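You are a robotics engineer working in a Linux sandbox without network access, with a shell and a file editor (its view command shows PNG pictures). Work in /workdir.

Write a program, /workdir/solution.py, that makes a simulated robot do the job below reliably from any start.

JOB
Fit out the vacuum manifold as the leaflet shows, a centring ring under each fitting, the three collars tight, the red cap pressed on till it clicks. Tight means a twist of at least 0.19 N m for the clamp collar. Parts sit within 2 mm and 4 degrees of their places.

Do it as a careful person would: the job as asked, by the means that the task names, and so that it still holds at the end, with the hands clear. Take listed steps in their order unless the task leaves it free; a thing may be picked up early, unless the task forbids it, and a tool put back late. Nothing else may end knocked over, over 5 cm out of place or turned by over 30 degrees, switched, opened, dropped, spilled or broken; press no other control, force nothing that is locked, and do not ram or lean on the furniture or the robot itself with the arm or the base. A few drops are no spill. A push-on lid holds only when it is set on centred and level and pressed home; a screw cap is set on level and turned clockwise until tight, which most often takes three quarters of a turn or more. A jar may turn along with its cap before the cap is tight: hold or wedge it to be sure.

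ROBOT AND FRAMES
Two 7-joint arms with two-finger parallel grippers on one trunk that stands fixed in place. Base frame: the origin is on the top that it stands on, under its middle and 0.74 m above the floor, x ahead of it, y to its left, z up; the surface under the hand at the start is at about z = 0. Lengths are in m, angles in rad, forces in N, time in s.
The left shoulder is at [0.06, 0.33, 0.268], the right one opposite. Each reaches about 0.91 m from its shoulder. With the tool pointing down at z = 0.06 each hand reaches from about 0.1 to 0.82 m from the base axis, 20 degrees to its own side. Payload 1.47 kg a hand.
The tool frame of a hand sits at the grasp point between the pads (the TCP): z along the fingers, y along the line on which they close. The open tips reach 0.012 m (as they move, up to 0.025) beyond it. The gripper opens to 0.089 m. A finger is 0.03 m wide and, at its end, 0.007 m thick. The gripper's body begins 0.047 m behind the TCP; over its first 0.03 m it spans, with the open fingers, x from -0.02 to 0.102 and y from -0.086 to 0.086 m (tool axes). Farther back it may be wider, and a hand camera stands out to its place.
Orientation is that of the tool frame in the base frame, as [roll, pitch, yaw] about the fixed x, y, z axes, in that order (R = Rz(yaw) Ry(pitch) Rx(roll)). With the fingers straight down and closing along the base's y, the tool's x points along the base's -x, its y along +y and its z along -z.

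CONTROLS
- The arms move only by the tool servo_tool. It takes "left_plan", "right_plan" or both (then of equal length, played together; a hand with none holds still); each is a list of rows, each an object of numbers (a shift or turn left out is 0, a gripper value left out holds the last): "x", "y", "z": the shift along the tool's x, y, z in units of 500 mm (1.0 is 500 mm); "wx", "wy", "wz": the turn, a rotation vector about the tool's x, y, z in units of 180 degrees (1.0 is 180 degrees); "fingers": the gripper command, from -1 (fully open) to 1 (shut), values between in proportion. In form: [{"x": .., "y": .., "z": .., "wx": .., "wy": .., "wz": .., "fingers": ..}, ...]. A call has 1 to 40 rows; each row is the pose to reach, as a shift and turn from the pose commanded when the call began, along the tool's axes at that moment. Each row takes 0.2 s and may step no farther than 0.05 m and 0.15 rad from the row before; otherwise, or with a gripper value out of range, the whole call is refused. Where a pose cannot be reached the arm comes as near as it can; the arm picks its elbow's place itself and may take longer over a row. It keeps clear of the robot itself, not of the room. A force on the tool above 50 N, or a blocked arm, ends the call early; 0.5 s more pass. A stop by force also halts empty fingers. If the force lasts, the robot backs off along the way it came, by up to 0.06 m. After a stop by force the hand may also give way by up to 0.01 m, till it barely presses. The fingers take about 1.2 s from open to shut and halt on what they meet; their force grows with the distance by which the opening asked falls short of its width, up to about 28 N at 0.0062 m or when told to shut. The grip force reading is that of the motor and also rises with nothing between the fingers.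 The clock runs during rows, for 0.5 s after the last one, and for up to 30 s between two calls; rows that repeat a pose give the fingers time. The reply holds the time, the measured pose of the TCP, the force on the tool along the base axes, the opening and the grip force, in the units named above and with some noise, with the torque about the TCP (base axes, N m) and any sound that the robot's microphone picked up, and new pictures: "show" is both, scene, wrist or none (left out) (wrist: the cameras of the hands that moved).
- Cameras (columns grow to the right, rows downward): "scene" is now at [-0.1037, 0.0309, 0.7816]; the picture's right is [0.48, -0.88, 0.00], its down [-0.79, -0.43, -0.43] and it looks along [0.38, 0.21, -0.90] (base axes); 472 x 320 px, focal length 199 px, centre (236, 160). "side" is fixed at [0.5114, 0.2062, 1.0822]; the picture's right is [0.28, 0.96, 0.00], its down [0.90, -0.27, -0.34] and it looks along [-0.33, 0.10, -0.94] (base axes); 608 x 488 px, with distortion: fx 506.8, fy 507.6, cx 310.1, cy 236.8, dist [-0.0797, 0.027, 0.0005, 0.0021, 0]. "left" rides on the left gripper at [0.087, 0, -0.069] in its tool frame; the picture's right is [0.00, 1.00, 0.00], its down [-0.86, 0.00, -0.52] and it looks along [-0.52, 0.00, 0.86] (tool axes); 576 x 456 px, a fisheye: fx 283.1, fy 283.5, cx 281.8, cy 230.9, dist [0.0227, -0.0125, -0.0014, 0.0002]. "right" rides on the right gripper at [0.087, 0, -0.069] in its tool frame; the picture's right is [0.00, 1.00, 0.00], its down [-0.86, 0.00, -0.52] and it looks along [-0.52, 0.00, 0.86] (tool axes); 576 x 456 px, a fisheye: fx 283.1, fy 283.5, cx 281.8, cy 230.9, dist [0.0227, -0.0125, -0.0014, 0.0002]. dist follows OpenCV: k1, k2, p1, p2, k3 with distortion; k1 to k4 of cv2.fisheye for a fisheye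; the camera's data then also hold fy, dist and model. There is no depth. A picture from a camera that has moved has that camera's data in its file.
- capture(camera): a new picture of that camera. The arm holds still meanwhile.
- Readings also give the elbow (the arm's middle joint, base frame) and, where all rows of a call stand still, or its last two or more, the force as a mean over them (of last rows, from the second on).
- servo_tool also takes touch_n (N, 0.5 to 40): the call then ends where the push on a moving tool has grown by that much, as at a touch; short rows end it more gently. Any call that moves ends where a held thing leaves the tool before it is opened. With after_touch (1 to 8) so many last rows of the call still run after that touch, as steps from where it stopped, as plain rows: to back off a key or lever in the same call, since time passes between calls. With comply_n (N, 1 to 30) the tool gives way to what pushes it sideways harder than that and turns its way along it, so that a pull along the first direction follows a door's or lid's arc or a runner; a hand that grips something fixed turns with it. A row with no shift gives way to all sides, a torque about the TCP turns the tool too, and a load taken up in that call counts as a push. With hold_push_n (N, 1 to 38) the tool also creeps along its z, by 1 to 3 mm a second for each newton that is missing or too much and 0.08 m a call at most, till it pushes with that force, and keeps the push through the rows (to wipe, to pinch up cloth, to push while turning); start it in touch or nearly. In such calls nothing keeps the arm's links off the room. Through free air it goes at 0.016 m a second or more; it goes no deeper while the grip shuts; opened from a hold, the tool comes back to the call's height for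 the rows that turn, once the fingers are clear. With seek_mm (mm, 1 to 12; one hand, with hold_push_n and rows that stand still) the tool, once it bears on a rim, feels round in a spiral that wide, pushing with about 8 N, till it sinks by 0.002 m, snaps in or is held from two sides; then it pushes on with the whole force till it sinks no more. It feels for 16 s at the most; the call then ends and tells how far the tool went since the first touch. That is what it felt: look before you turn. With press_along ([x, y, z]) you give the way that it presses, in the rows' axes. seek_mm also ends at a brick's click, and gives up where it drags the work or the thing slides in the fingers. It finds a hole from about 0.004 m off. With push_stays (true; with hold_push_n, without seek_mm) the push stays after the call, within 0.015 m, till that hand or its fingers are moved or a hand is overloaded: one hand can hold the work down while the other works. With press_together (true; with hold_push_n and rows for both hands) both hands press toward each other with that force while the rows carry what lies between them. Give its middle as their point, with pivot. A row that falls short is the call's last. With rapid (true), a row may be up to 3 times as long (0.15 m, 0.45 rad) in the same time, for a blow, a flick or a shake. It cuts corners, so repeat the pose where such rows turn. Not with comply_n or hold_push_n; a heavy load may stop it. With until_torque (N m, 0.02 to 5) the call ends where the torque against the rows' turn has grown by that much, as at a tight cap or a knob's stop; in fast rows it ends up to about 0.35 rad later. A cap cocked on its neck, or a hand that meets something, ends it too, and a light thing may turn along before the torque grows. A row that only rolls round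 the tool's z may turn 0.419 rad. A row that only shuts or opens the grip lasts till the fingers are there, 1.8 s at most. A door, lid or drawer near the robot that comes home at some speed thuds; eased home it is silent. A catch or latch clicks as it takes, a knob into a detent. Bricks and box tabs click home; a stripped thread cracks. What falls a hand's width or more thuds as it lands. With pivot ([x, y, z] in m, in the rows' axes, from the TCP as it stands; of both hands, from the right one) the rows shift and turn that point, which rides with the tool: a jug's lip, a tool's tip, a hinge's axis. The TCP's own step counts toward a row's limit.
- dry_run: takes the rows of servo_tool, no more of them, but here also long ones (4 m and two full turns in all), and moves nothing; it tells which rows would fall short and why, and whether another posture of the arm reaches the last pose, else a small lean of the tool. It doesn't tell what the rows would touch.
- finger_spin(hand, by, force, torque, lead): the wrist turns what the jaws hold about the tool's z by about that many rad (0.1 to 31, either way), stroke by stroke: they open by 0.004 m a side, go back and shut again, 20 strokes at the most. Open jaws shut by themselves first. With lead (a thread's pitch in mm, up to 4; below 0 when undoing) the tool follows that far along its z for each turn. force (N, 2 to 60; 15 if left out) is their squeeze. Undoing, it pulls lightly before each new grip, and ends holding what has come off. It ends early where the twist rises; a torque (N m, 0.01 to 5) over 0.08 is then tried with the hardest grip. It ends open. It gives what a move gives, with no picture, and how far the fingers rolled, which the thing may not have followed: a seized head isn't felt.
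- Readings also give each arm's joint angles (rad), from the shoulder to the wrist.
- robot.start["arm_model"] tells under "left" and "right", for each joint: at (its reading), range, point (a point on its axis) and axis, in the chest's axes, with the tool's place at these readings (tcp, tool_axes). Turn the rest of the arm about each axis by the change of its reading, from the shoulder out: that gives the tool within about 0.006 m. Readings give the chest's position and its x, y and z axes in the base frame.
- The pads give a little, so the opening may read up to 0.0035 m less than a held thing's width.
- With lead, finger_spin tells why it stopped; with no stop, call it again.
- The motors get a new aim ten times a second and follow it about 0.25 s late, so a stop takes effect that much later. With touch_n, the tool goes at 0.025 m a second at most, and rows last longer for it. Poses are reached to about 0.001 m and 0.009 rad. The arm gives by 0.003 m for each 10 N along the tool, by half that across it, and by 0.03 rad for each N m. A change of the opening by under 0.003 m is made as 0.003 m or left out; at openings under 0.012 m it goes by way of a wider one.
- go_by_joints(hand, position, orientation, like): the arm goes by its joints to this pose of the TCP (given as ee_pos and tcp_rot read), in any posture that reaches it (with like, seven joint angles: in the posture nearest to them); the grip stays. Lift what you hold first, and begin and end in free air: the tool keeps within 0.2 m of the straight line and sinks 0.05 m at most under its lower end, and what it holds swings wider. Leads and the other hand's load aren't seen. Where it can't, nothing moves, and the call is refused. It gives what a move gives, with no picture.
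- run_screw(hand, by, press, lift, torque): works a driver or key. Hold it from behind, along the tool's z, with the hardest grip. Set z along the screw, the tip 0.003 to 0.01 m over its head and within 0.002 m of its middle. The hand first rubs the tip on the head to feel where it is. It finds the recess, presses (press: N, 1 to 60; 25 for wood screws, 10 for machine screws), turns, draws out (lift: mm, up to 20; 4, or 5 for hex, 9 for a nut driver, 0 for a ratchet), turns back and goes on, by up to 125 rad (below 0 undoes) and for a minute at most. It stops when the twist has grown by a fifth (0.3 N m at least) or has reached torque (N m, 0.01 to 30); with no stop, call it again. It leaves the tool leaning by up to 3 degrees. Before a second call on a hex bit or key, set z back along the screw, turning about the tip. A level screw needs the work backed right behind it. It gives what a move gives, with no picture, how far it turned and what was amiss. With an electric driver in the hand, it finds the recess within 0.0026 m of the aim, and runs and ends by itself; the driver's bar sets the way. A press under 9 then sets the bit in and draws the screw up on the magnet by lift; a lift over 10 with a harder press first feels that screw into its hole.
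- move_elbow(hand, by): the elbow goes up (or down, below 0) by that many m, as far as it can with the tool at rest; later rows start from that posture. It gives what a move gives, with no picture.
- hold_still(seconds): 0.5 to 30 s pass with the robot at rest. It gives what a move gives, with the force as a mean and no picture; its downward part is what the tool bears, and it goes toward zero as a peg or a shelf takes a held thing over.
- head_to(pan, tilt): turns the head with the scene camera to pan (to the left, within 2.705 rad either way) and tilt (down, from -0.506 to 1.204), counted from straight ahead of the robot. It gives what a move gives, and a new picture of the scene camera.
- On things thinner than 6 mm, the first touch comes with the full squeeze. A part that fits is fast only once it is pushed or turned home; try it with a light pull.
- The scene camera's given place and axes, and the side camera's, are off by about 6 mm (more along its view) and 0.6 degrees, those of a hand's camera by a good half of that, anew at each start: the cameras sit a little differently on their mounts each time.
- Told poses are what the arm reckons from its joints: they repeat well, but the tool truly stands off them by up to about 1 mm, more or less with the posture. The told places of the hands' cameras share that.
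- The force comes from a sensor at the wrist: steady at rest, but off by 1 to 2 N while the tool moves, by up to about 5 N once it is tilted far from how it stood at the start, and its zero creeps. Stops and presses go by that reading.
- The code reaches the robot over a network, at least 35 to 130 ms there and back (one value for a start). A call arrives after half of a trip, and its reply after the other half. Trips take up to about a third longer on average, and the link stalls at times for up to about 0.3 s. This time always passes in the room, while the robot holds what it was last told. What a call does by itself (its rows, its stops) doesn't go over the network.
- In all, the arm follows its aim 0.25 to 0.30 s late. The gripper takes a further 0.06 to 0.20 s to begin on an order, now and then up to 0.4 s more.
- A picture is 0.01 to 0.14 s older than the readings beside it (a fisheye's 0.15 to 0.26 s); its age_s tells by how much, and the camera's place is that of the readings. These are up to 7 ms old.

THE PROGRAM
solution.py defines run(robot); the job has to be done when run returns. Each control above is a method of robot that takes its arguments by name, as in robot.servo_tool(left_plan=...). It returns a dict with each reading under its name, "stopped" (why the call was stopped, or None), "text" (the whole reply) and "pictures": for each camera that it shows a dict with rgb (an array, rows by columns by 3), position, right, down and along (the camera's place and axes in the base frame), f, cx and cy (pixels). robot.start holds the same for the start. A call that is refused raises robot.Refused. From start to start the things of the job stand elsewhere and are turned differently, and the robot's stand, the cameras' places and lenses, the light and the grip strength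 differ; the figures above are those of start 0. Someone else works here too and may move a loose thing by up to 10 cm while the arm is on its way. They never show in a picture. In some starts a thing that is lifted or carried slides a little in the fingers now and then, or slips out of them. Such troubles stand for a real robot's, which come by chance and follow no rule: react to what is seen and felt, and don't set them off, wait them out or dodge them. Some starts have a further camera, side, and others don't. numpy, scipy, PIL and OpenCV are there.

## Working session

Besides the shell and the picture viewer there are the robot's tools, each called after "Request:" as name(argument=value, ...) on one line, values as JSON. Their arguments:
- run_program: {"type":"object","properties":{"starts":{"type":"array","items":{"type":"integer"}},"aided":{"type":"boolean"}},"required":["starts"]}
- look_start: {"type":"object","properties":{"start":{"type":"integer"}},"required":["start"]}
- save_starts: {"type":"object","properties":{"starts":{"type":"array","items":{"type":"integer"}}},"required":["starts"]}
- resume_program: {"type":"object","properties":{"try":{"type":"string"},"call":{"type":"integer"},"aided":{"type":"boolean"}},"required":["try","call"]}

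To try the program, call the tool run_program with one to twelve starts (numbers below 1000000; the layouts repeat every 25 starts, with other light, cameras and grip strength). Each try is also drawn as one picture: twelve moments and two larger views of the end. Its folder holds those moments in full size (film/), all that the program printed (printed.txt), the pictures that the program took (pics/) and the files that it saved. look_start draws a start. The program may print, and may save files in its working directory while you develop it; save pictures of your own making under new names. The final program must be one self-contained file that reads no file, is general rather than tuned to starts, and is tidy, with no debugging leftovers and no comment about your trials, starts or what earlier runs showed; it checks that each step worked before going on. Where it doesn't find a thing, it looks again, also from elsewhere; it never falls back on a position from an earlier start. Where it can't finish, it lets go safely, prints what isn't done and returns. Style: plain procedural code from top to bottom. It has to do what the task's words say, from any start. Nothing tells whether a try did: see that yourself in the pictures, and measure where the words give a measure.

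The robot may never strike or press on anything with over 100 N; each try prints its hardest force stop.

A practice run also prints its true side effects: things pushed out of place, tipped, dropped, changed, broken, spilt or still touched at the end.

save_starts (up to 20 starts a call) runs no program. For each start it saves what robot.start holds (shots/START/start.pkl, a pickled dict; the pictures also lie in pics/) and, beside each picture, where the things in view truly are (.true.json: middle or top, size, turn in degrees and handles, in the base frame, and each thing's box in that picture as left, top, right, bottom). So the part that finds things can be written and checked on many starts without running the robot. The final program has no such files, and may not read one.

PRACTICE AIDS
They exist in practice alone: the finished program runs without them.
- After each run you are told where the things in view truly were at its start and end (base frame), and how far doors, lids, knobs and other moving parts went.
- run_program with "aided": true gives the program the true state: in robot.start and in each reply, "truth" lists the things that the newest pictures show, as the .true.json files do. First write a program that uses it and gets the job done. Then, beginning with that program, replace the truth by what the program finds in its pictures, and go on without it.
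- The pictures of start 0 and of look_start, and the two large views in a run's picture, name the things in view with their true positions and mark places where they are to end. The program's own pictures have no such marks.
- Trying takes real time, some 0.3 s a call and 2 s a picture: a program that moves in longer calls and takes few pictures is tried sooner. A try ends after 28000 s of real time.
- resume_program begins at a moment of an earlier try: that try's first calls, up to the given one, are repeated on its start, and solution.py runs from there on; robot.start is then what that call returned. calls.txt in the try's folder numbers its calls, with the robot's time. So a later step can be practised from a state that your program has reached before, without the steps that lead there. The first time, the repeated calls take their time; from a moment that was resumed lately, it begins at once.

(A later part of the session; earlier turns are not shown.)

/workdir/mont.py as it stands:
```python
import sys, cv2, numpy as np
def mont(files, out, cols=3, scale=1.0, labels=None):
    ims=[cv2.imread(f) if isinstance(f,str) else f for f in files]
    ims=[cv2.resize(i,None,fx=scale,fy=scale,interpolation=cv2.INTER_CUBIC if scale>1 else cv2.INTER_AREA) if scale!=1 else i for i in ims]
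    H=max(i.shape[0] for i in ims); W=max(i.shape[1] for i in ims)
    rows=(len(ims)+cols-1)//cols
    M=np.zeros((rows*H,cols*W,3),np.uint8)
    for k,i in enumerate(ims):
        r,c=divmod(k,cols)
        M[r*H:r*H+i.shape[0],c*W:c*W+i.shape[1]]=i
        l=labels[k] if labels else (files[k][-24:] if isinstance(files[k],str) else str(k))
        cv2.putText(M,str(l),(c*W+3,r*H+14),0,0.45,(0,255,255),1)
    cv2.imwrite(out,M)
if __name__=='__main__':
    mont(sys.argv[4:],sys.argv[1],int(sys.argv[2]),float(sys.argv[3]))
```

View /workdir/v/a.png

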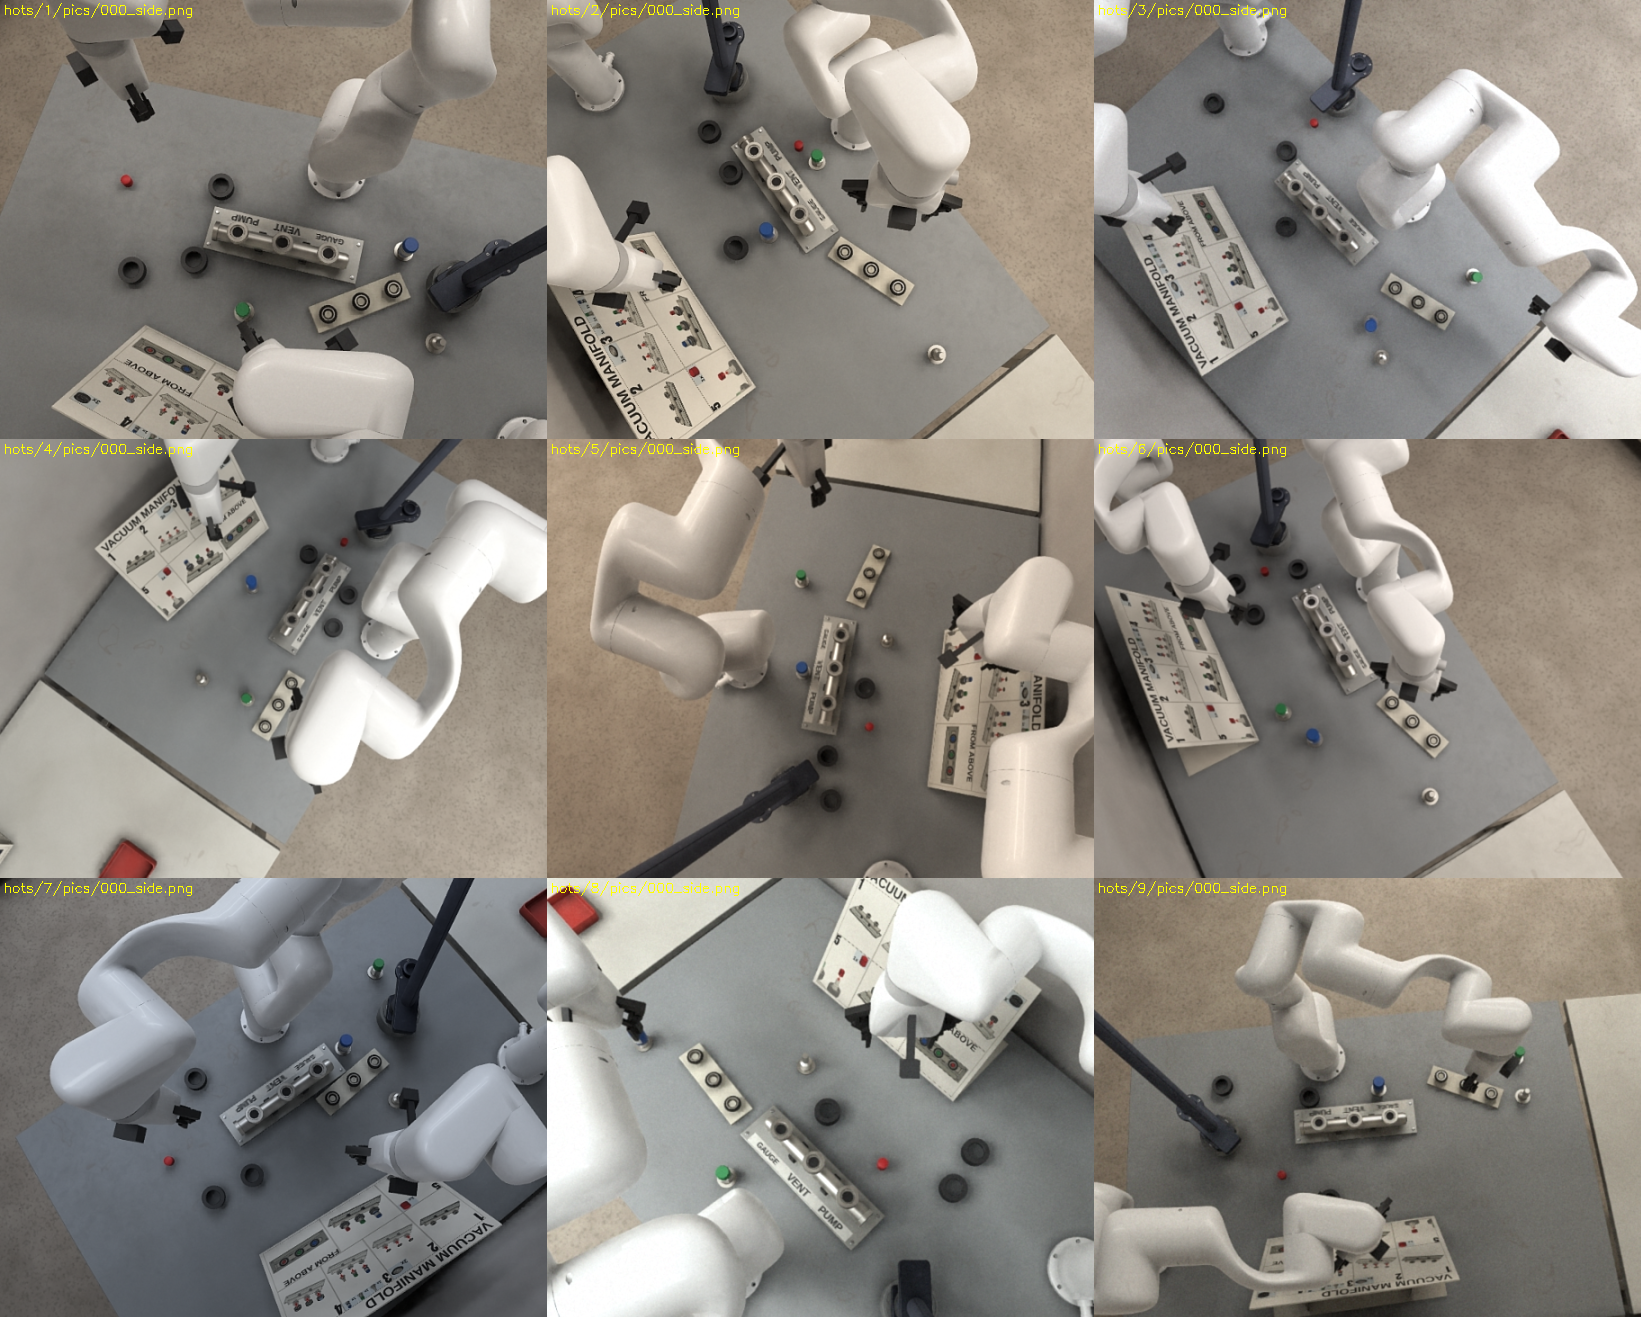

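View /workdir/v/b.png

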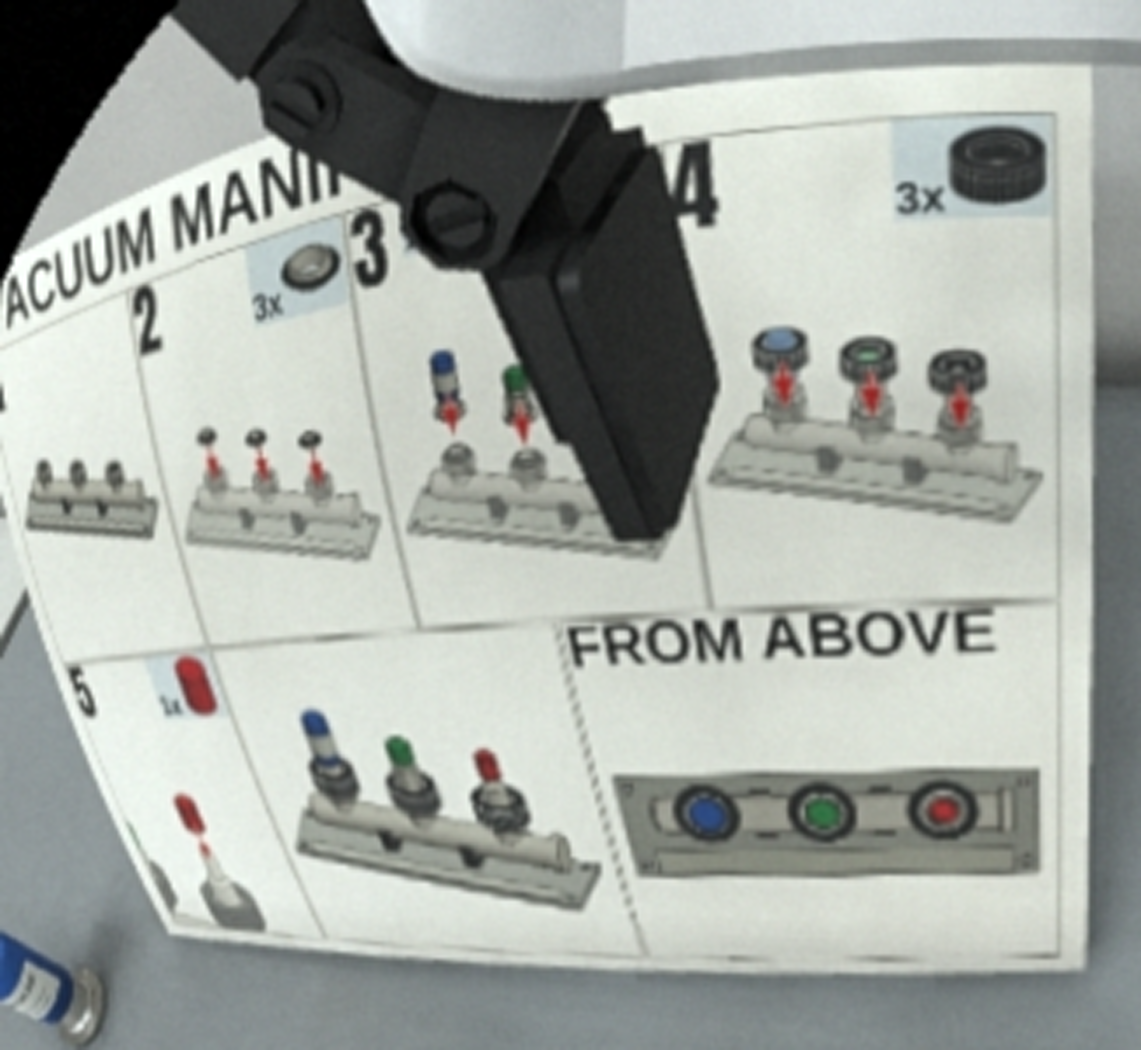

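```bash
cd /workdir; ls shots/*/pics/000_side.png | wc -l; python3 mont.py v/a.png 4 0.8 $(ls shots/{10,11,12,13,14,15,16,18,19,20,21,22,23,24}/pics/000_side.png 2>/dev/null)
cat > lay.py <<'E'
import pickle,json,glob,os
def things(i):
    seen={}
    for f in glob.glob(f'shots/{i}/pics/*.true.json'):
        for t in json.load(open(f))['things']:
            seen[(t['name'],tuple(t['centre']))]=t
    return sorted(seen.values(),key=lambda t:t['name'])
if __name__=='__main__':
  for i in range(25):
    if not os.path.exists(f'shots/{i}/start.pkl'): continue
    s=pickle.load(open(f'shots/{i}/start.pkl','rb'))
    print(i, s['left_ee_pos'], s['right_ee_pos'], list(s['pictures'])[3:], s.get('head pan, tilt'), s['pictures']['scene']['position'])
    if i>8: print('    ',' '.join(f"{t['name'].split()[-1]}({t['centre'][0]:.2f},{t['centre'][1]:.2f}{','+str(int(t['yaw'])) if t['name'] in('leaflet','ring stand') else ''})" for t in things(i)))
E
python3 lay.py
```

```text
24
0 [0.0682, 0.7307, 0.377] [0.4547, 0.0863, 0.2706] ['side'] [0.503, 1.121] [-0.1037  0.0309  0.7816]
1 [0.3899, -0.0375, 0.3188] [0.36, -0.5301, 0.3256] ['side'] [-0.267, 1.127] [-0.0985 -0.0168  0.7812]
2 [0.3416, 0.4105, 0.3478] [0.5123, 0.0207, 0.281] ['side'] [0.499, 1.065] [-0.1     0.0327  0.7852]
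3 [0.0691, 0.7303, 0.2726] [0.4623, 0.0173, 0.3476] ['side'] [0.653, 0.962] [-0.1002  0.0458  0.7927]
4 [0.3678, 0.5352, 0.377] [0.4628, 0.0112, 0.2726] ['side'] [0.305, 1.066] [-0.0949  0.0205  0.7851]
5 [0.3737, 0.4679, 0.3714] [0.4623, 0.0178, 0.3139] ['side'] [0.208, 1.134] [-0.0982  0.0131  0.7807]
6 [0.412, 0.491, 0.2883] [0.3848, 0.0726, 0.3612] ['side'] [0.339, 1.1] [-0.0979  0.0218  0.783 ]
7 [0.3886, -0.0457, 0.2946] [0.3798, -0.4422, 0.3426] ['side'] [-0.424, 1.199] [-0.107  -0.024   0.7768]
8 [0.3988, 0.5017, 0.3058] [0.3893, 0.0396, 0.3063] ['side'] [0.199, 1.023] [-0.0901  0.0141  0.7883]
9 [0.4384, 0.4674, 0.2845] [0.4619, 0.0295, 0.3042] ['side'] [0.499, 1.147] [-0.1053  0.0297  0.78  ]
     ring(0.47,0.54) ring(0.41,0.52) ring(0.34,0.49) collar(0.33,0.06) collar(-0.10,0.10) collar(0.11,0.23) cap(0.19,0.03) head(0.23,0.36) nozzle(0.54,0.59) leaflet(0.48,-0.03,-133) stand(0.41,0.52,-161) valve(0.47,0.67)
10 [0.3879, -0.052, 0.3043] [0.3953, -0.502, 0.2983] ['side'] [-0.344, 1.22] [-0.1069 -0.019   0.7755]
     ring(0.10,0.13) ring(0.10,0.06) ring(0.11,-0.01) collar(0.35,-0.26) collar(0.22,-0.41) collar(0.04,-0.47) cap(0.36,-0.19) head(0.33,0.26) nozzle(-0.02,0.12) leaflet(0.55,-0.12,-107) stand(0.10,0.06,-85) valve(0.23,0.11)
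11 [0.387, 0.5097, 0.2803] [0.3842, 0.0752, 0.3217] ['side'] [0.449, 1.08] [-0.0994  0.0291  0.7842]
     ring(0.48,0.46) ring(0.44,0.41) ring(0.40,0.35) collar(0.09,0.22) collar(0.14,-0.03) collar(0.45,0.14) cap(0.23,-0.06) head(0.55,0.30) nozzle(0.24,0.35) leaflet(0.52,-0.02,-136) stand(0.44,0.41,-127) valve(0.34,0.18)
12 [0.3735, 0.5475, 0.377] [0.3889, 0.0496, 0.3379] ['side'] [0.393, 1.173] [-0.1044  0.023   0.7784]
     ring(0.44,0.49) ring(0.39,0.45) ring(0.33,0.40) collar(0.08,-0.10) collar(-0.14,0.06) collar(0.14,0.02) cap(0.10,0.21) head(0.42,0.13) nozzle(0.34,0.15) leaflet(0.51,0.00,-136) stand(0.39,0.45,-139) valve(0.54,0.32)
13 [0.347, 0.3819, 0.3585] [0.3869, 0.0613, 0.2844] ['side'] [0.36, 1.157] [-0.1026  0.0216  0.7792]
     ring(0.47,0.50) ring(0.41,0.45) ring(0.36,0.40) collar(0.15,-0.09) collar(-0.09,0.11) collar(0.18,0.07) cap(0.23,0.15) head(0.58,0.54) nozzle(0.46,0.36) leaflet(0.60,0.04,-144) stand(0.41,0.45,-136) valve(0.23,0.42)
14 [0.4104, 0.5077, 0.2702] [0.463, 0.0064, 0.2967] ['side'] [0.239, 1.161] [-0.1005  0.0144  0.7791]
     ring(0.46,0.43) ring(0.41,0.38) ring(0.37,0.33) collar(0.07,-0.19) collar(0.16,0.26) collar(0.30,-0.02) cap(0.26,0.11) head(0.44,0.12) nozzle(0.39,0.20) leaflet(0.52,-0.09,-140) stand(0.41,0.38,-134) valve(0.27,0.38)
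15 [0.3724, 0.5217, 0.3681] [0.3886, 0.048, 0.2977] ['side'] [0.267, 1.232] [-0.1066  0.0147  0.7749]
     ring(0.45,0.49) ring(0.42,0.43) ring(0.38,0.37) collar(0.14,0.20) collar(-0.12,-0.05) collar(0.27,-0.11) cap(0.08,0.01) head(0.26,0.07) nozzle(0.28,0.35) leaflet(0.55,0.07,-138) stand(0.42,0.43,-122) valve(0.17,0.28)
16 [0.0682, 0.7304, 0.3559] [0.3858, 0.0644, 0.2961] ['side'] [0.391, 1.091] [-0.0986  0.0253  0.7835]
     ring(0.16,0.58) ring(0.18,0.52) ring(0.21,0.45) collar(0.26,-0.20) collar(0.34,0.15) collar(0.19,-0.03) cap(0.14,0.10) head(0.14,0.22) nozzle(0.31,0.26) leaflet(0.55,0.08,-89) stand(0.18,0.52,-69) valve(0.41,0.39)
18 [0.446, 0.4604, 0.2714] [0.462, 0.0175, 0.2774] ['side'] [0.223, 1.187] [-0.1024  0.0131  0.7775]
     ring(0.23,0.45) ring(0.22,0.38) ring(0.21,0.31) collar(0.30,-0.26) collar(0.22,-0.14) collar(0.20,-0.22) cap(0.28,0.04) head(0.09,0.00) nozzle(0.11,0.18) leaflet(0.50,0.18,-87) stand(0.22,0.38,-97) valve(0.30,0.18)
19 [0.1863, 0.71, 0.3595] [0.3851, 0.0689, 0.353] ['side'] [0.721, 1.031] [-0.1069  0.0466  0.7877]
     ring(0.48,0.40) ring(0.47,0.33) ring(0.46,0.26) collar(0.09,-0.02) collar(0.04,0.21) collar(0.39,0.12) cap(0.03,0.08) head(0.34,0.18) nozzle(0.34,0.51) leaflet(0.51,-0.14,-139) stand(0.47,0.33,-100) valve(0.60,0.47)
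20 [0.4094, 0.4929, 0.3118] [0.3894, 0.041, 0.3411] ['side'] [0.412, 1.065] [-0.0974  0.0274  0.7852]
     ring(0.55,0.38) ring(0.50,0.33) ring(0.46,0.27) collar(0.20,-0.08) collar(0.13,0.19) collar(0.39,0.20) cap(0.14,-0.12) head(0.20,0.29) nozzle(0.51,0.57) leaflet(0.51,-0.04,-146) stand(0.50,0.33,-130) valve(0.29,0.41)
21 [0.0687, 0.7305, 0.3671] [0.4612, 0.0238, 0.3435] ['side'] [0.546, 1.093] [-0.1033  0.0345  0.7835]
     ring(0.26,0.55) ring(0.25,0.48) ring(0.25,0.41) collar(0.36,0.06) collar(0.42,-0.13) collar(0.14,-0.09) cap(0.30,0.14) head(0.12,0.44) nozzle(0.46,0.49) leaflet(0.61,0.20,-104) valve(0.01,0.44)
22 [0.3833, 0.4008, 0.3286] [0.3176, 0.0426, 0.3734] ['side'] [0.293, 1.19] [-0.1037  0.017   0.7773]
     ring(0.42,0.55) ring(0.41,0.48) ring(0.39,0.41) collar(0.09,-0.07) collar(-0.09,0.09) collar(0.29,0.12) cap(0.16,-0.11) head(0.47,0.28) nozzle(0.54,0.36) leaflet(0.51,-0.04,-119) stand(0.41,0.48,-101) valve(0.45,0.18)
23 [0.0684, 0.7302, 0.3463] [0.4563, 0.0755, 0.2793] ['side'] [0.34, 1.183] [-0.104   0.0198  0.7777]
     ring(0.16,0.60) ring(0.17,0.54) ring(0.18,0.47) collar(0.42,0.01) collar(0.06,0.20) collar(0.32,0.14) cap(0.05,-0.17) head(0.32,0.37) nozzle(0.27,0.66) leaflet(0.58,0.15,-84) stand(0.17,0.54,-81) valve(0.34,0.21)
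24 [0.3417, 0.4845, 0.3694] [0.3863, 0.0602, 0.3336] ['side'] [0.588, 1.094] [-0.105   0.0367  0.7833]
     ring(0.38,0.55) ring(0.35,0.48) ring(0.32,0.42) collar(0.28,0.02) collar(0.18,0.28) collar(0.33,0.14) cap(0.13,-0.04) head(0.38,0.21) nozzle(0.59,0.36) leaflet(0.53,0.02,-129) stand(0.35,0.48,-113) valve(0.48,0.32)
```

View /workdir/v/a.png

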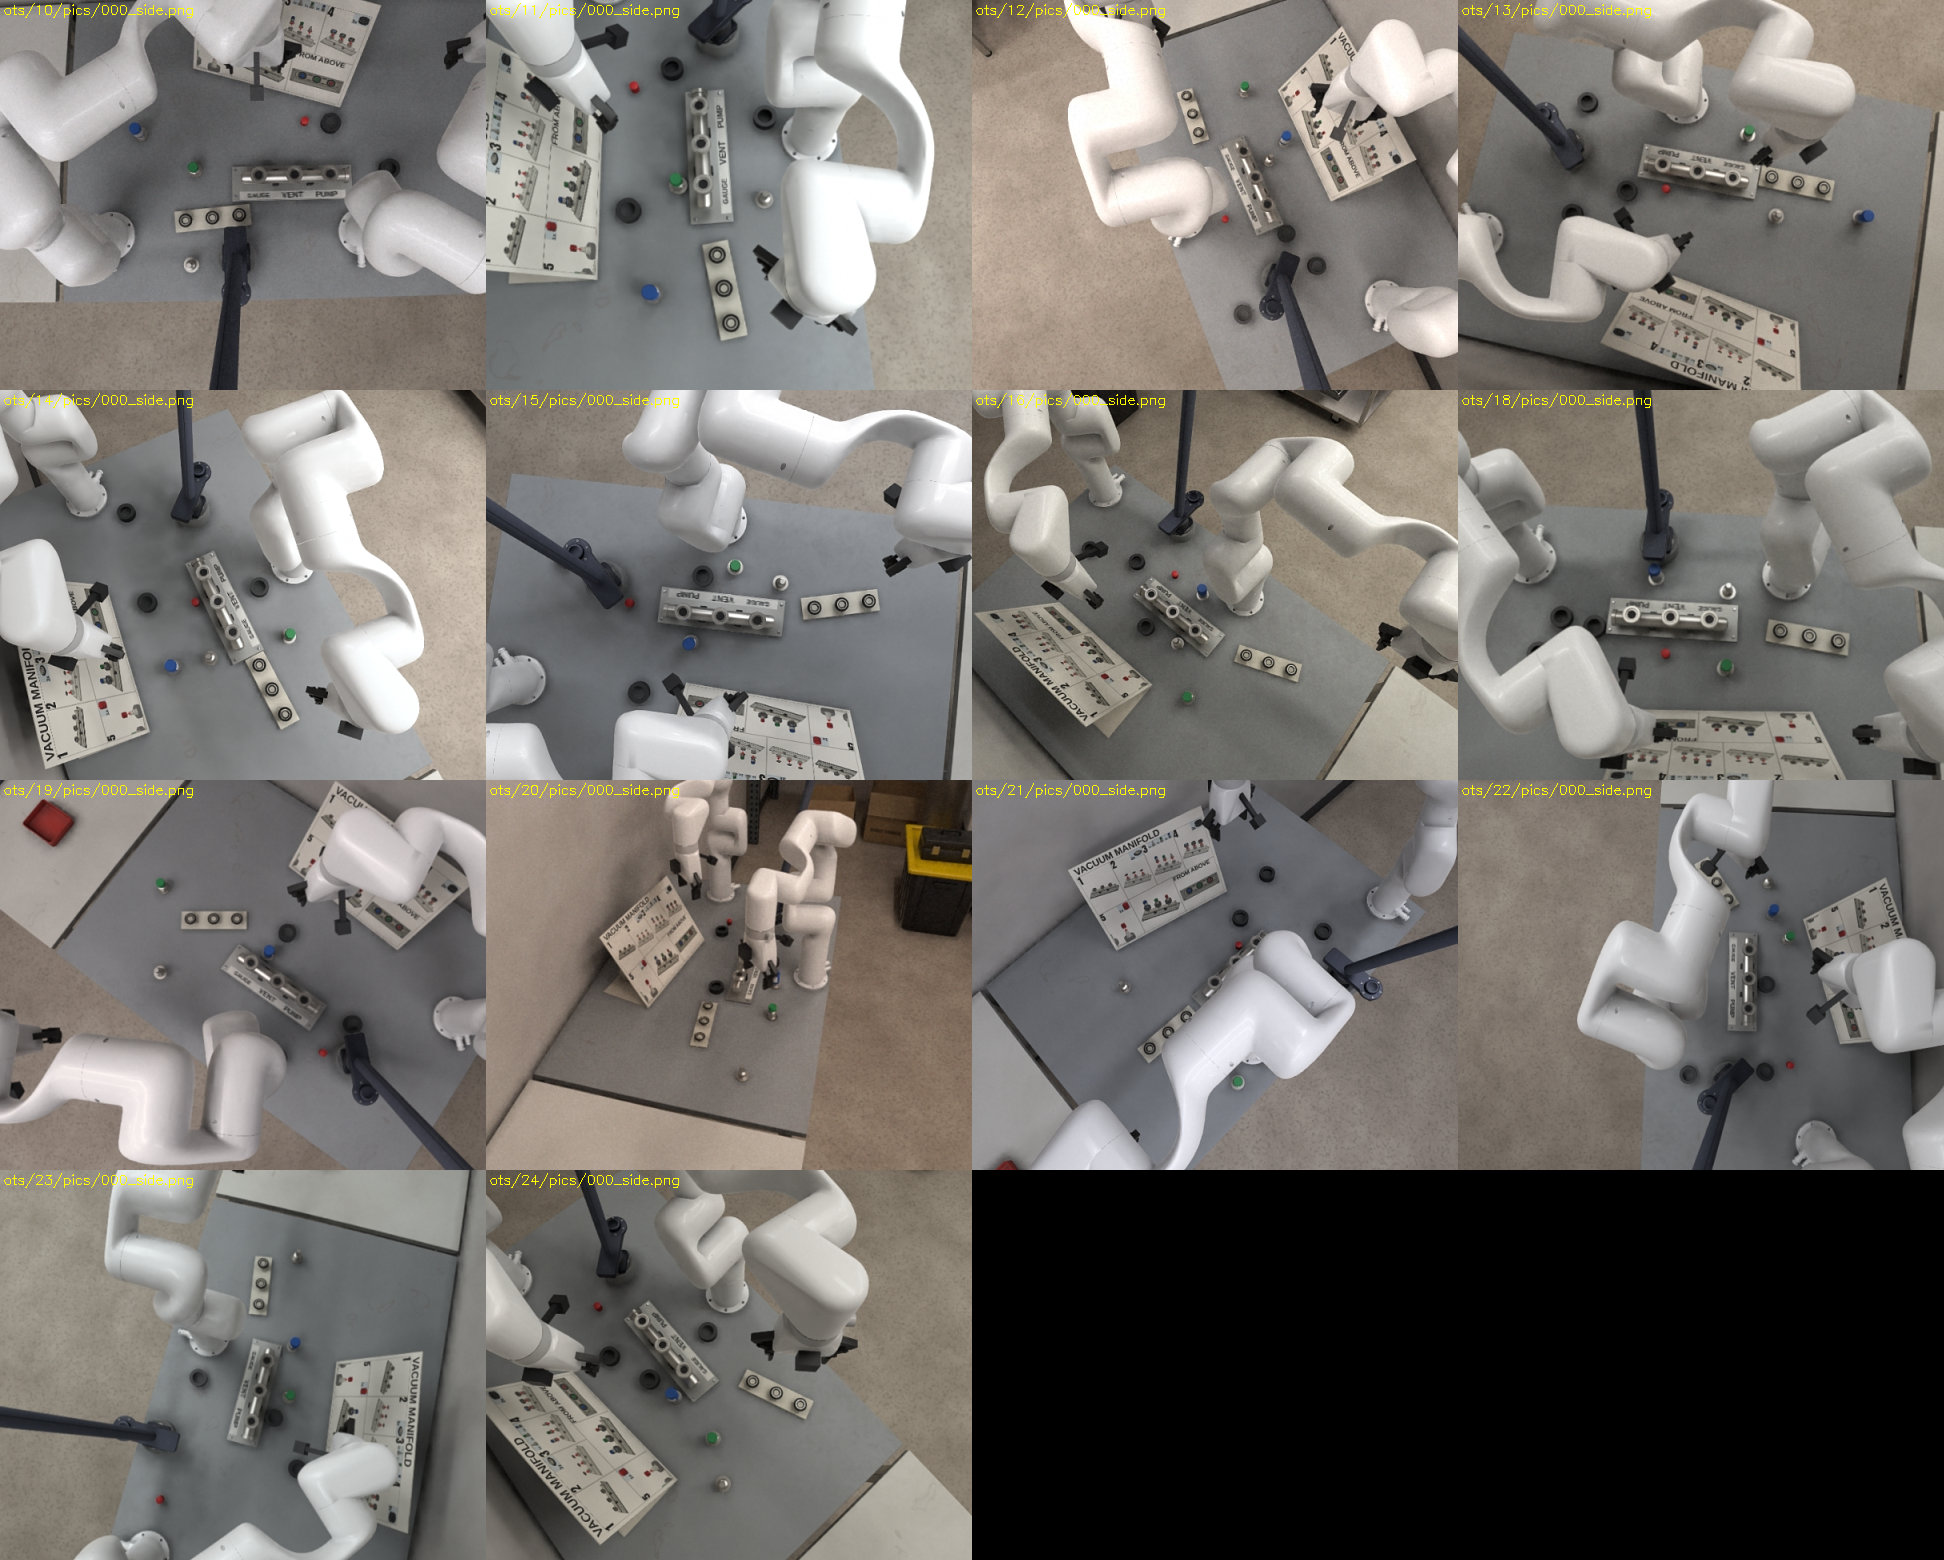

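```bash
cd /workdir; cat > cam.py <<'E'
import numpy as np, cv2, json, pickle
def load(path):
    d=json.load(open(path.replace('.png','.json')))
    d['rgb']=cv2.imread(path)[:,:,::-1].copy()
    return d
def axes(p):
    R=np.array([p['right'],p['down'],p['along']],float).T
    u,_,vt=np.linalg.svd(R); return u@vt
def project(p,X):
    X=np.asarray(X,float)
    c=(X-np.asarray(p['position']))@axes(p)
    x,y,z=c[...,0],c[...,1],c[...,2]
    fy=p.get('fy',p['f']); m=p.get('model')
    if m=='fisheye':
        r=np.hypot(x,y)+1e-12; th=np.arctan2(r,z); k=p['dist']; t2=th*th
        s=th*(1+t2*(k[0]+t2*(k[1]+t2*(k[2]+t2*k[3]))))/r
        a,b=x*s,y*s
    else:
        z=np.maximum(z,1e-3); a,b=x/z,y/z
        if m=='radial':
            k=p['dist']; r2=a*a+b*b; s=1+r2*(k[0]+r2*(k[1]+r2*k[4]))
            a,b=a*s+2*k[2]*a*b+k[3]*(r2+2*a*a), b*s+k[2]*(r2+2*b*b)+2*k[3]*a*b
    return np.stack([p['f']*a+p['cx'],fy*b+p['cy']],-1)
def ortho(p,x0,x1,y0,y1,z,res):
    xs=np.arange(x1,x0,-res); ys=np.arange(y1,y0,-res)
    X,Y=np.meshgrid(xs,ys,indexing='ij')
    uv=project(p,np.stack([X,Y,np.full_like(X,z)],-1)).astype(np.float32)
    return cv2.remap(p['rgb'],uv[...,0],uv[...,1],cv2.INTER_CUBIC)
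E
python3 -c "
from cam import *
from mont import mont
ims=[];L=[]
for i in [0,1,2,7,8,10,13,15]:
    p=load(f'shots/{i}/pics/000_side.png')
    o=ortho(p,-0.2,0.7,-0.6,0.75,0.0,0.002)[:,:,::-1].copy()
    for x in np.arange(-0.2,0.71,0.1):
      for y in np.arange(-0.6,0.75,0.1):
        cv2.circle(o,(int(round((0.75-y)/0.002)),int(round((0.7-x)/0.002))),2 if abs(x)>.01 and abs(y)>.01 else 3,(0,255,255) if abs(x)>.01 and abs(y)>.01 else (0,0,255),-1)
    ims.append(o);L.append(i)
mont(ims,'v/a.png',2,1,L)
"
```

```text
(no output)
```

View /workdir/v/a.png

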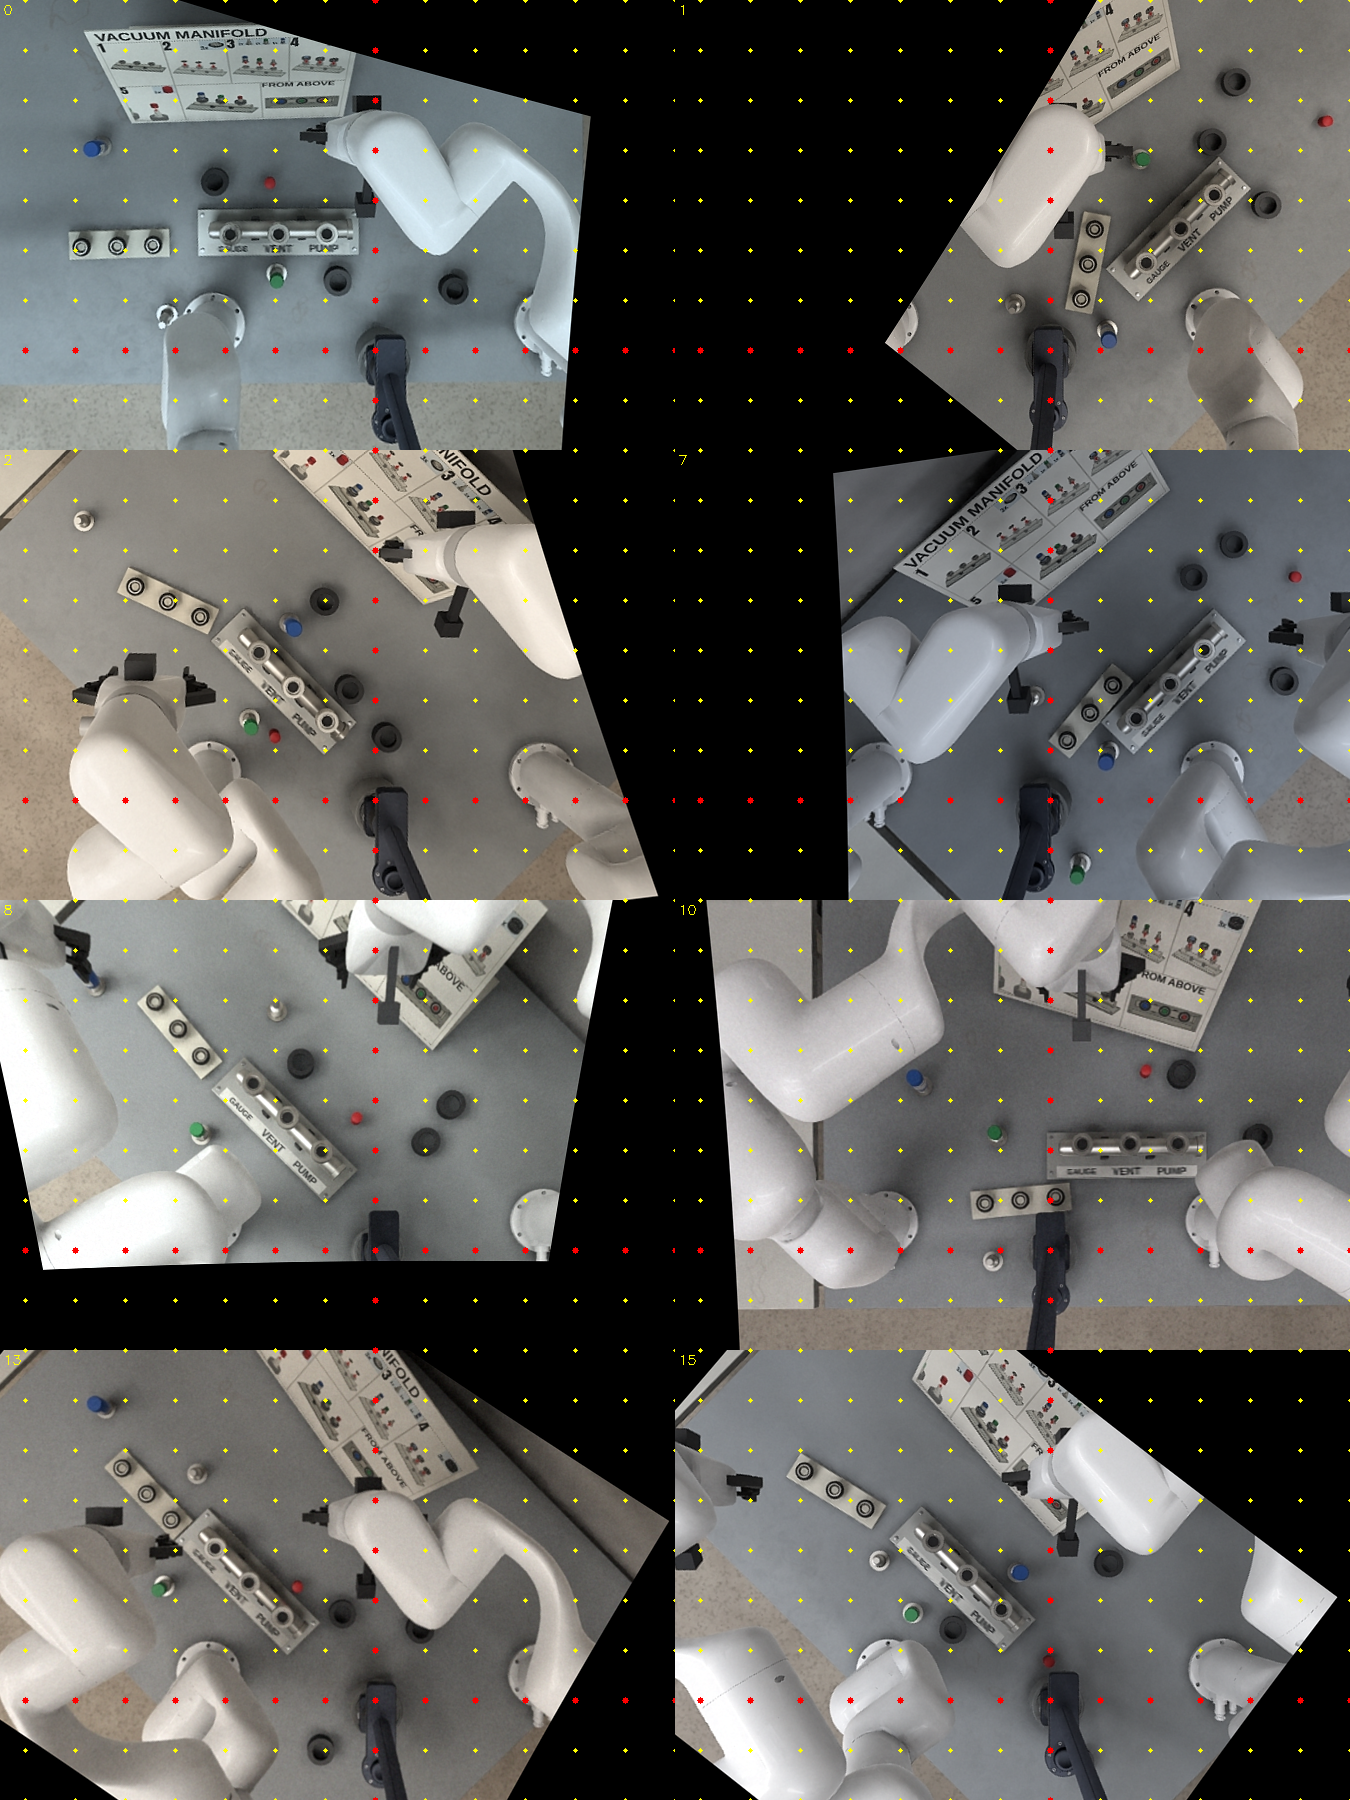

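```bash
cd /workdir; cat > dev.py <<'E'
import numpy as np, os, pickle, time
from scipy.spatial.transform import Rotation as Rot
S={}
def init(robot):
    S['robot']=robot; S['r']=robot.start; S['n']=0
def down(yaw,tilt=0.0):
    return Rot.from_euler('z',yaw).as_matrix()@np.diag([-1.,1,-1])@Rot.from_euler('y',tilt).as_matrix()
def pose(h):
    r=S['r']; return np.array(r[h+'_ee_pos']),Rot.from_euler('xyz',r[h+'_tcp_rot']).as_matrix()
def call(name,**k):
    r=getattr(S['robot'],name)(**k)
    if 'left_ee_pos' in r: S['r']=r
    return r
def rows(h,p,R=None,g=None,step=0.04,astep=0.13,extra=0):
    p0,R0=pose(h)
    if R is None:R=R0
    d=R0.T@(np.array(p)-p0); w=Rot.from_matrix(R0.T@R).as_rotvec()
    n=int(max(1,np.ceil(np.linalg.norm(d)/step),np.ceil(np.linalg.norm(w)/astep)))
    out=[]
    for k in list(range(1,n+1))+[n]*extra:
        a=d*k/n/0.5;b=w*k/n/np.pi
        row=dict(x=a[0],y=a[1],z=a[2],wx=b[0],wy=b[1],wz=b[2])
        if g is not None: row['fingers']=g
        out.append({k:float(v) for k,v in row.items()})
    return out
def move(h,p,R=None,g=None,step=0.04,extra=0,**k):
    r=call('servo_tool',**{h+'_plan':rows(h,p,R,g,step,extra=extra)},**k)
    q,Q=pose(h)
    print('move',h,np.round(p,4),'err',np.round(q-p,4),'' if R is None else np.round(Rot.from_matrix(Q@R.T).as_rotvec(),3),'F',r[h+'_force'],'T',r[h+'_ft_torque'],'w',r[h+'_width'],r[h+'_finger_force'],r['stopped'])
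    return r
def grip(h,g):
    r=call('servo_tool',**{h+'_plan':[dict(fingers=g)]})
    print('grip',g,r[h+'_width'],r[h+'_finger_force'],r[h+'_force'],r['stopped'])
    return r
def cap(c):
    r=call('capture',camera=c); return r['pictures'][c]
E
cat > solution.py <<'E'
import sys,os
sys.path.insert(0,'/workdir')
from dev import *
def run(robot):
    init(robot); print(os.getcwd())
    h='right'
    move(h,[0.25,0.0,0.3],down(0.8))
    r=call('capture',camera=h); print(r['text'])
    cap('scene')
    M=np.array([0.26,0.18,0])
    for yaw in (0.8,-0.7):
        move(h,M+[0,-0.02,0.22],down(yaw)); cap(h)
        move(h,M+[0,0,0.12],down(yaw)); cap(h)
    move(h,M+[0,0,0.2],down(0.8))
    move(h,[0.371,0.15,0.15],down(0.8));cap(h)
    move(h,[0.371,0.15,0.06],down(0.8));cap(h)
    move(h,[0.371,0.15,0.16],down(0.8))
    move(h,[0.262,0.04,0.16],down(0.8))
    move(h,[0.262,0.04,0.06],down(0.8));cap(h)
    move(h,[0.262,0.04,0.2],down(0.8))
    move(h,[0.25,-0.12,0.2],down(0.8));cap(h)
    move(h,[0.25,-0.25,0.3],down(0.0));cap(h)
    h='left'
    cap(h)
    move(h,[0.436,0.391,0.16],down(0.0));cap(h)
    move(h,[0.436,0.391,0.06],down(0.0));cap(h)
    move(h,[0.436,0.391,0.045],down(0.0,-0.6));cap(h)
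    move(h,[0.436,0.391,0.16],down(0.0))
    move(h,[0.5,0.56,0.16],down(0.0));cap(h)
    move(h,[0.52,0.56,0.09],down(0.0));cap(h)
    move(h,[0.5,0.56,0.16],down(0.0))
    move(h,[0.478,0.22,0.16],down(-0.6));cap(h)
    move(h,[0.468,0.21,0.08],down(-0.6));cap(h)
    move(h,[0.478,0.22,0.2],down(-0.6))
    move(h,[0.25,0.348,0.2],down(0));cap(h)
    move(h,[0.25,0.348,0.08],down(0));cap(h)
    move(h,[0.3,0.348,0.2],down(0))
    move(h,[0.3,0.6,0.3],down(0))
    for pan,tilt in [(0,1.2),(0.7,1.2),(-0.7,1.2),(1.5,1.2)]:
        r=call('head_to',pan=pan,tilt=tilt)
    print(r['text'])
    r=robot.dry_run(left_plan=[dict(x=0.4,y=-0.5,z=0.4)]); print(r)
E
```

```text
(no output)
```

Request:
run_program(starts=[8], aided=true)

```text
start 8: the program ran to its end; ended at 66 s after 54 calls; force stops 0; side effects: none; picture: runs/003_start8/film.png
truly, at the start (base frame, m): centring ring middle [0.49, 0.436, 0.021], turned -140.0 degrees; gauge head middle [0.529, 0.56, 0.035], turned -156.0 degrees; centring ring middle [0.436, 0.391, 0.021], turned -140.0 degrees; vent valve middle [0.232, 0.348, 0.028], turned -115.0 degrees; centring ring middle [0.382, 0.346, 0.021], turned -140.0 degrees; hose nozzle middle [0.478, 0.198, 0.027], turned -158.0 degrees; clamp collar middle [0.289, -0.146, 0.011], turned 128.0 degrees; clamp collar middle [0.215, -0.097, 0.011], turned 42.0 degrees; clamp collar middle [0.371, 0.15, 0.011], turned 24.0 degrees; dust cap middle [0.262, 0.04, 0.012], turned 64.0 degrees; leaflet middle [0.614, -0.029, 0.133], turned -134.0 degrees; ring stand middle [0.436, 0.391, 0.011], turned -140.0 degrees
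truly, at the end (base frame, m): centring ring middle [0.49, 0.436, 0.021], turned -140.0 degrees; gauge head middle [0.529, 0.56, 0.035], turned -156.0 degrees; centring ring middle [0.436, 0.391, 0.021], turned -140.0 degrees; vent valve middle [0.232, 0.348, 0.028], turned -115.0 degrees; centring ring middle [0.382, 0.346, 0.021], turned -140.0 degrees; hose nozzle middle [0.478, 0.198, 0.027], turned -158.0 degrees; clamp collar middle [0.289, -0.146, 0.011], turned 128.0 degrees; clamp collar middle [0.215, -0.097, 0.011], turned 42.0 degrees; clamp collar middle [0.371, 0.15, 0.011], turned 24.0 degrees; dust cap middle [0.262, 0.04, 0.012], turned 64.0 degrees; ring stand middle [0.436, 0.391, 0.011], turned -140.0 degrees
_finger_force: 0.0
left_joint angles: [1.194, -0.73, -1.372, 1.766, 2.429, -1.553, -0.099]
left_elbow: [0.0389, 0.5229, 0.4929]
right_ee_pos: [0.2498, -0.2495, 0.3008]
right_tcp_rot: [3.14, 0.007, 3.136]
right_force: [-0.5, -0.1, -0.2]
right_ft_torque: [0.02, -0.07, 0.0]
right_width: 0.0888
right_finger_force: 0.0
right_joint angles: [0.648, -0.998, -0.143, 2.566, -0.122, 1.564, -2.567]
right_elbow: [-0.11, -0.4681, 0.47]
chest position: [-0.0, 0.0001, 0.268]
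chest axes: [[1.0, 0.0, 0.0], [0.0, 1.0, 0.0], [0.0, 0.0, 1.0]]
head pan, tilt: [1.499, 1.201]
{'stopped': None, 'text': "left hand would fall short: row 1 (row 1: the arm would meet the robot's body; short by 0.102 m and 0.0 rad; no clear posture reaches the last pose from here)", 'left hand would fall short': "row 1 (row 1: the arm would meet the robot's body; short by 0.102 m and 0.0 rad; no clear posture reaches the last pose from here)", 'truth': [{'name': 'centring ring', 'centre': [0.49, 0.436, 0.021], 'size': [0.036, 0.034, 0.01], 'yaw': -140.0, 'tilt': 0, 'foot_top_z': [0.016, 0.026]}, {'name': 'gauge head', 'centre': [0.529, 0.56, 0.035], 'size': [0.04, 0.04, 0.069], 'yaw': -156.0, 'tilt': 0, 'foot_top_z': [0.0, 0.069]}, {'name': 'centring ring', 'centre': [0.436, 0.391, 0.021], 'size': [0.036, 0.034, 0.01], 'yaw': -140.0, 'tilt': 0, 'foot_top_z': [0.016, 0.026]}, {'name': 'vent valve', 'centre': [0.232, 0.348, 0.028], 'size': [0.04, 0.04, 0.055], 'yaw': -115.0, 'tilt': 0, 'foot_top_z': [0.0, 0.055]}, {'name': 'centring ring', 'centre': [0.382, 0.346, 0.021], 'size': [0.036, 0.034, 0.01], 'yaw': -140.0, 'tilt': 0, 'foot_top_z': [0.016, 0.026]}, {'name': 'hose nozzle', 'centre': [0.478, 0.198, 0.027], 'size': [0.04, 0.04, 0.054], 'yaw': -158.0, 'tilt': 0, 'foot_top_z': [0.0, 0.054]}, {'name': 'clamp collar', 'centre': [0.289, -0.146, 0.011], 'size': [0.054, 0.054, 0.022], 'yaw': 128.0, 'tilt': 0, 'foot_top_z': [0.0, 0.022]}, {'name': 'clamp collar', 'centre': [0.215, -0.097, 0.011], 'size': [0.054, 0.054, 0.022], 'yaw': 42.0, 'tilt': 0, 'foot_top_z': [0.0, 0.022]}, {'name': 'clamp collar', 'centre': [0.371, 0.15, 0.011], 'size': [0.054, 0.054, 0.022], 'yaw': 24.0, 'tilt': 0, 'foot_top_z': [0.0, 0.022]}, {'name': 'dust cap', 'centre': [0.262, 0.04, 0.012], 'size':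 [0.021, 0.021, 0.023], 'yaw': 64.0, 'tilt': 0, 'foot_top_z': [0.0, 0.023]}, {'name': 'ring stand', 'centre': [0.436, 0.391, 0.011], 'size': [0.2, 0.056, 0.021], 'yaw': -140.0, 'tilt': 0, 'foot_top_z': [0.0, 0.021]}], 'pictures': {}}
```

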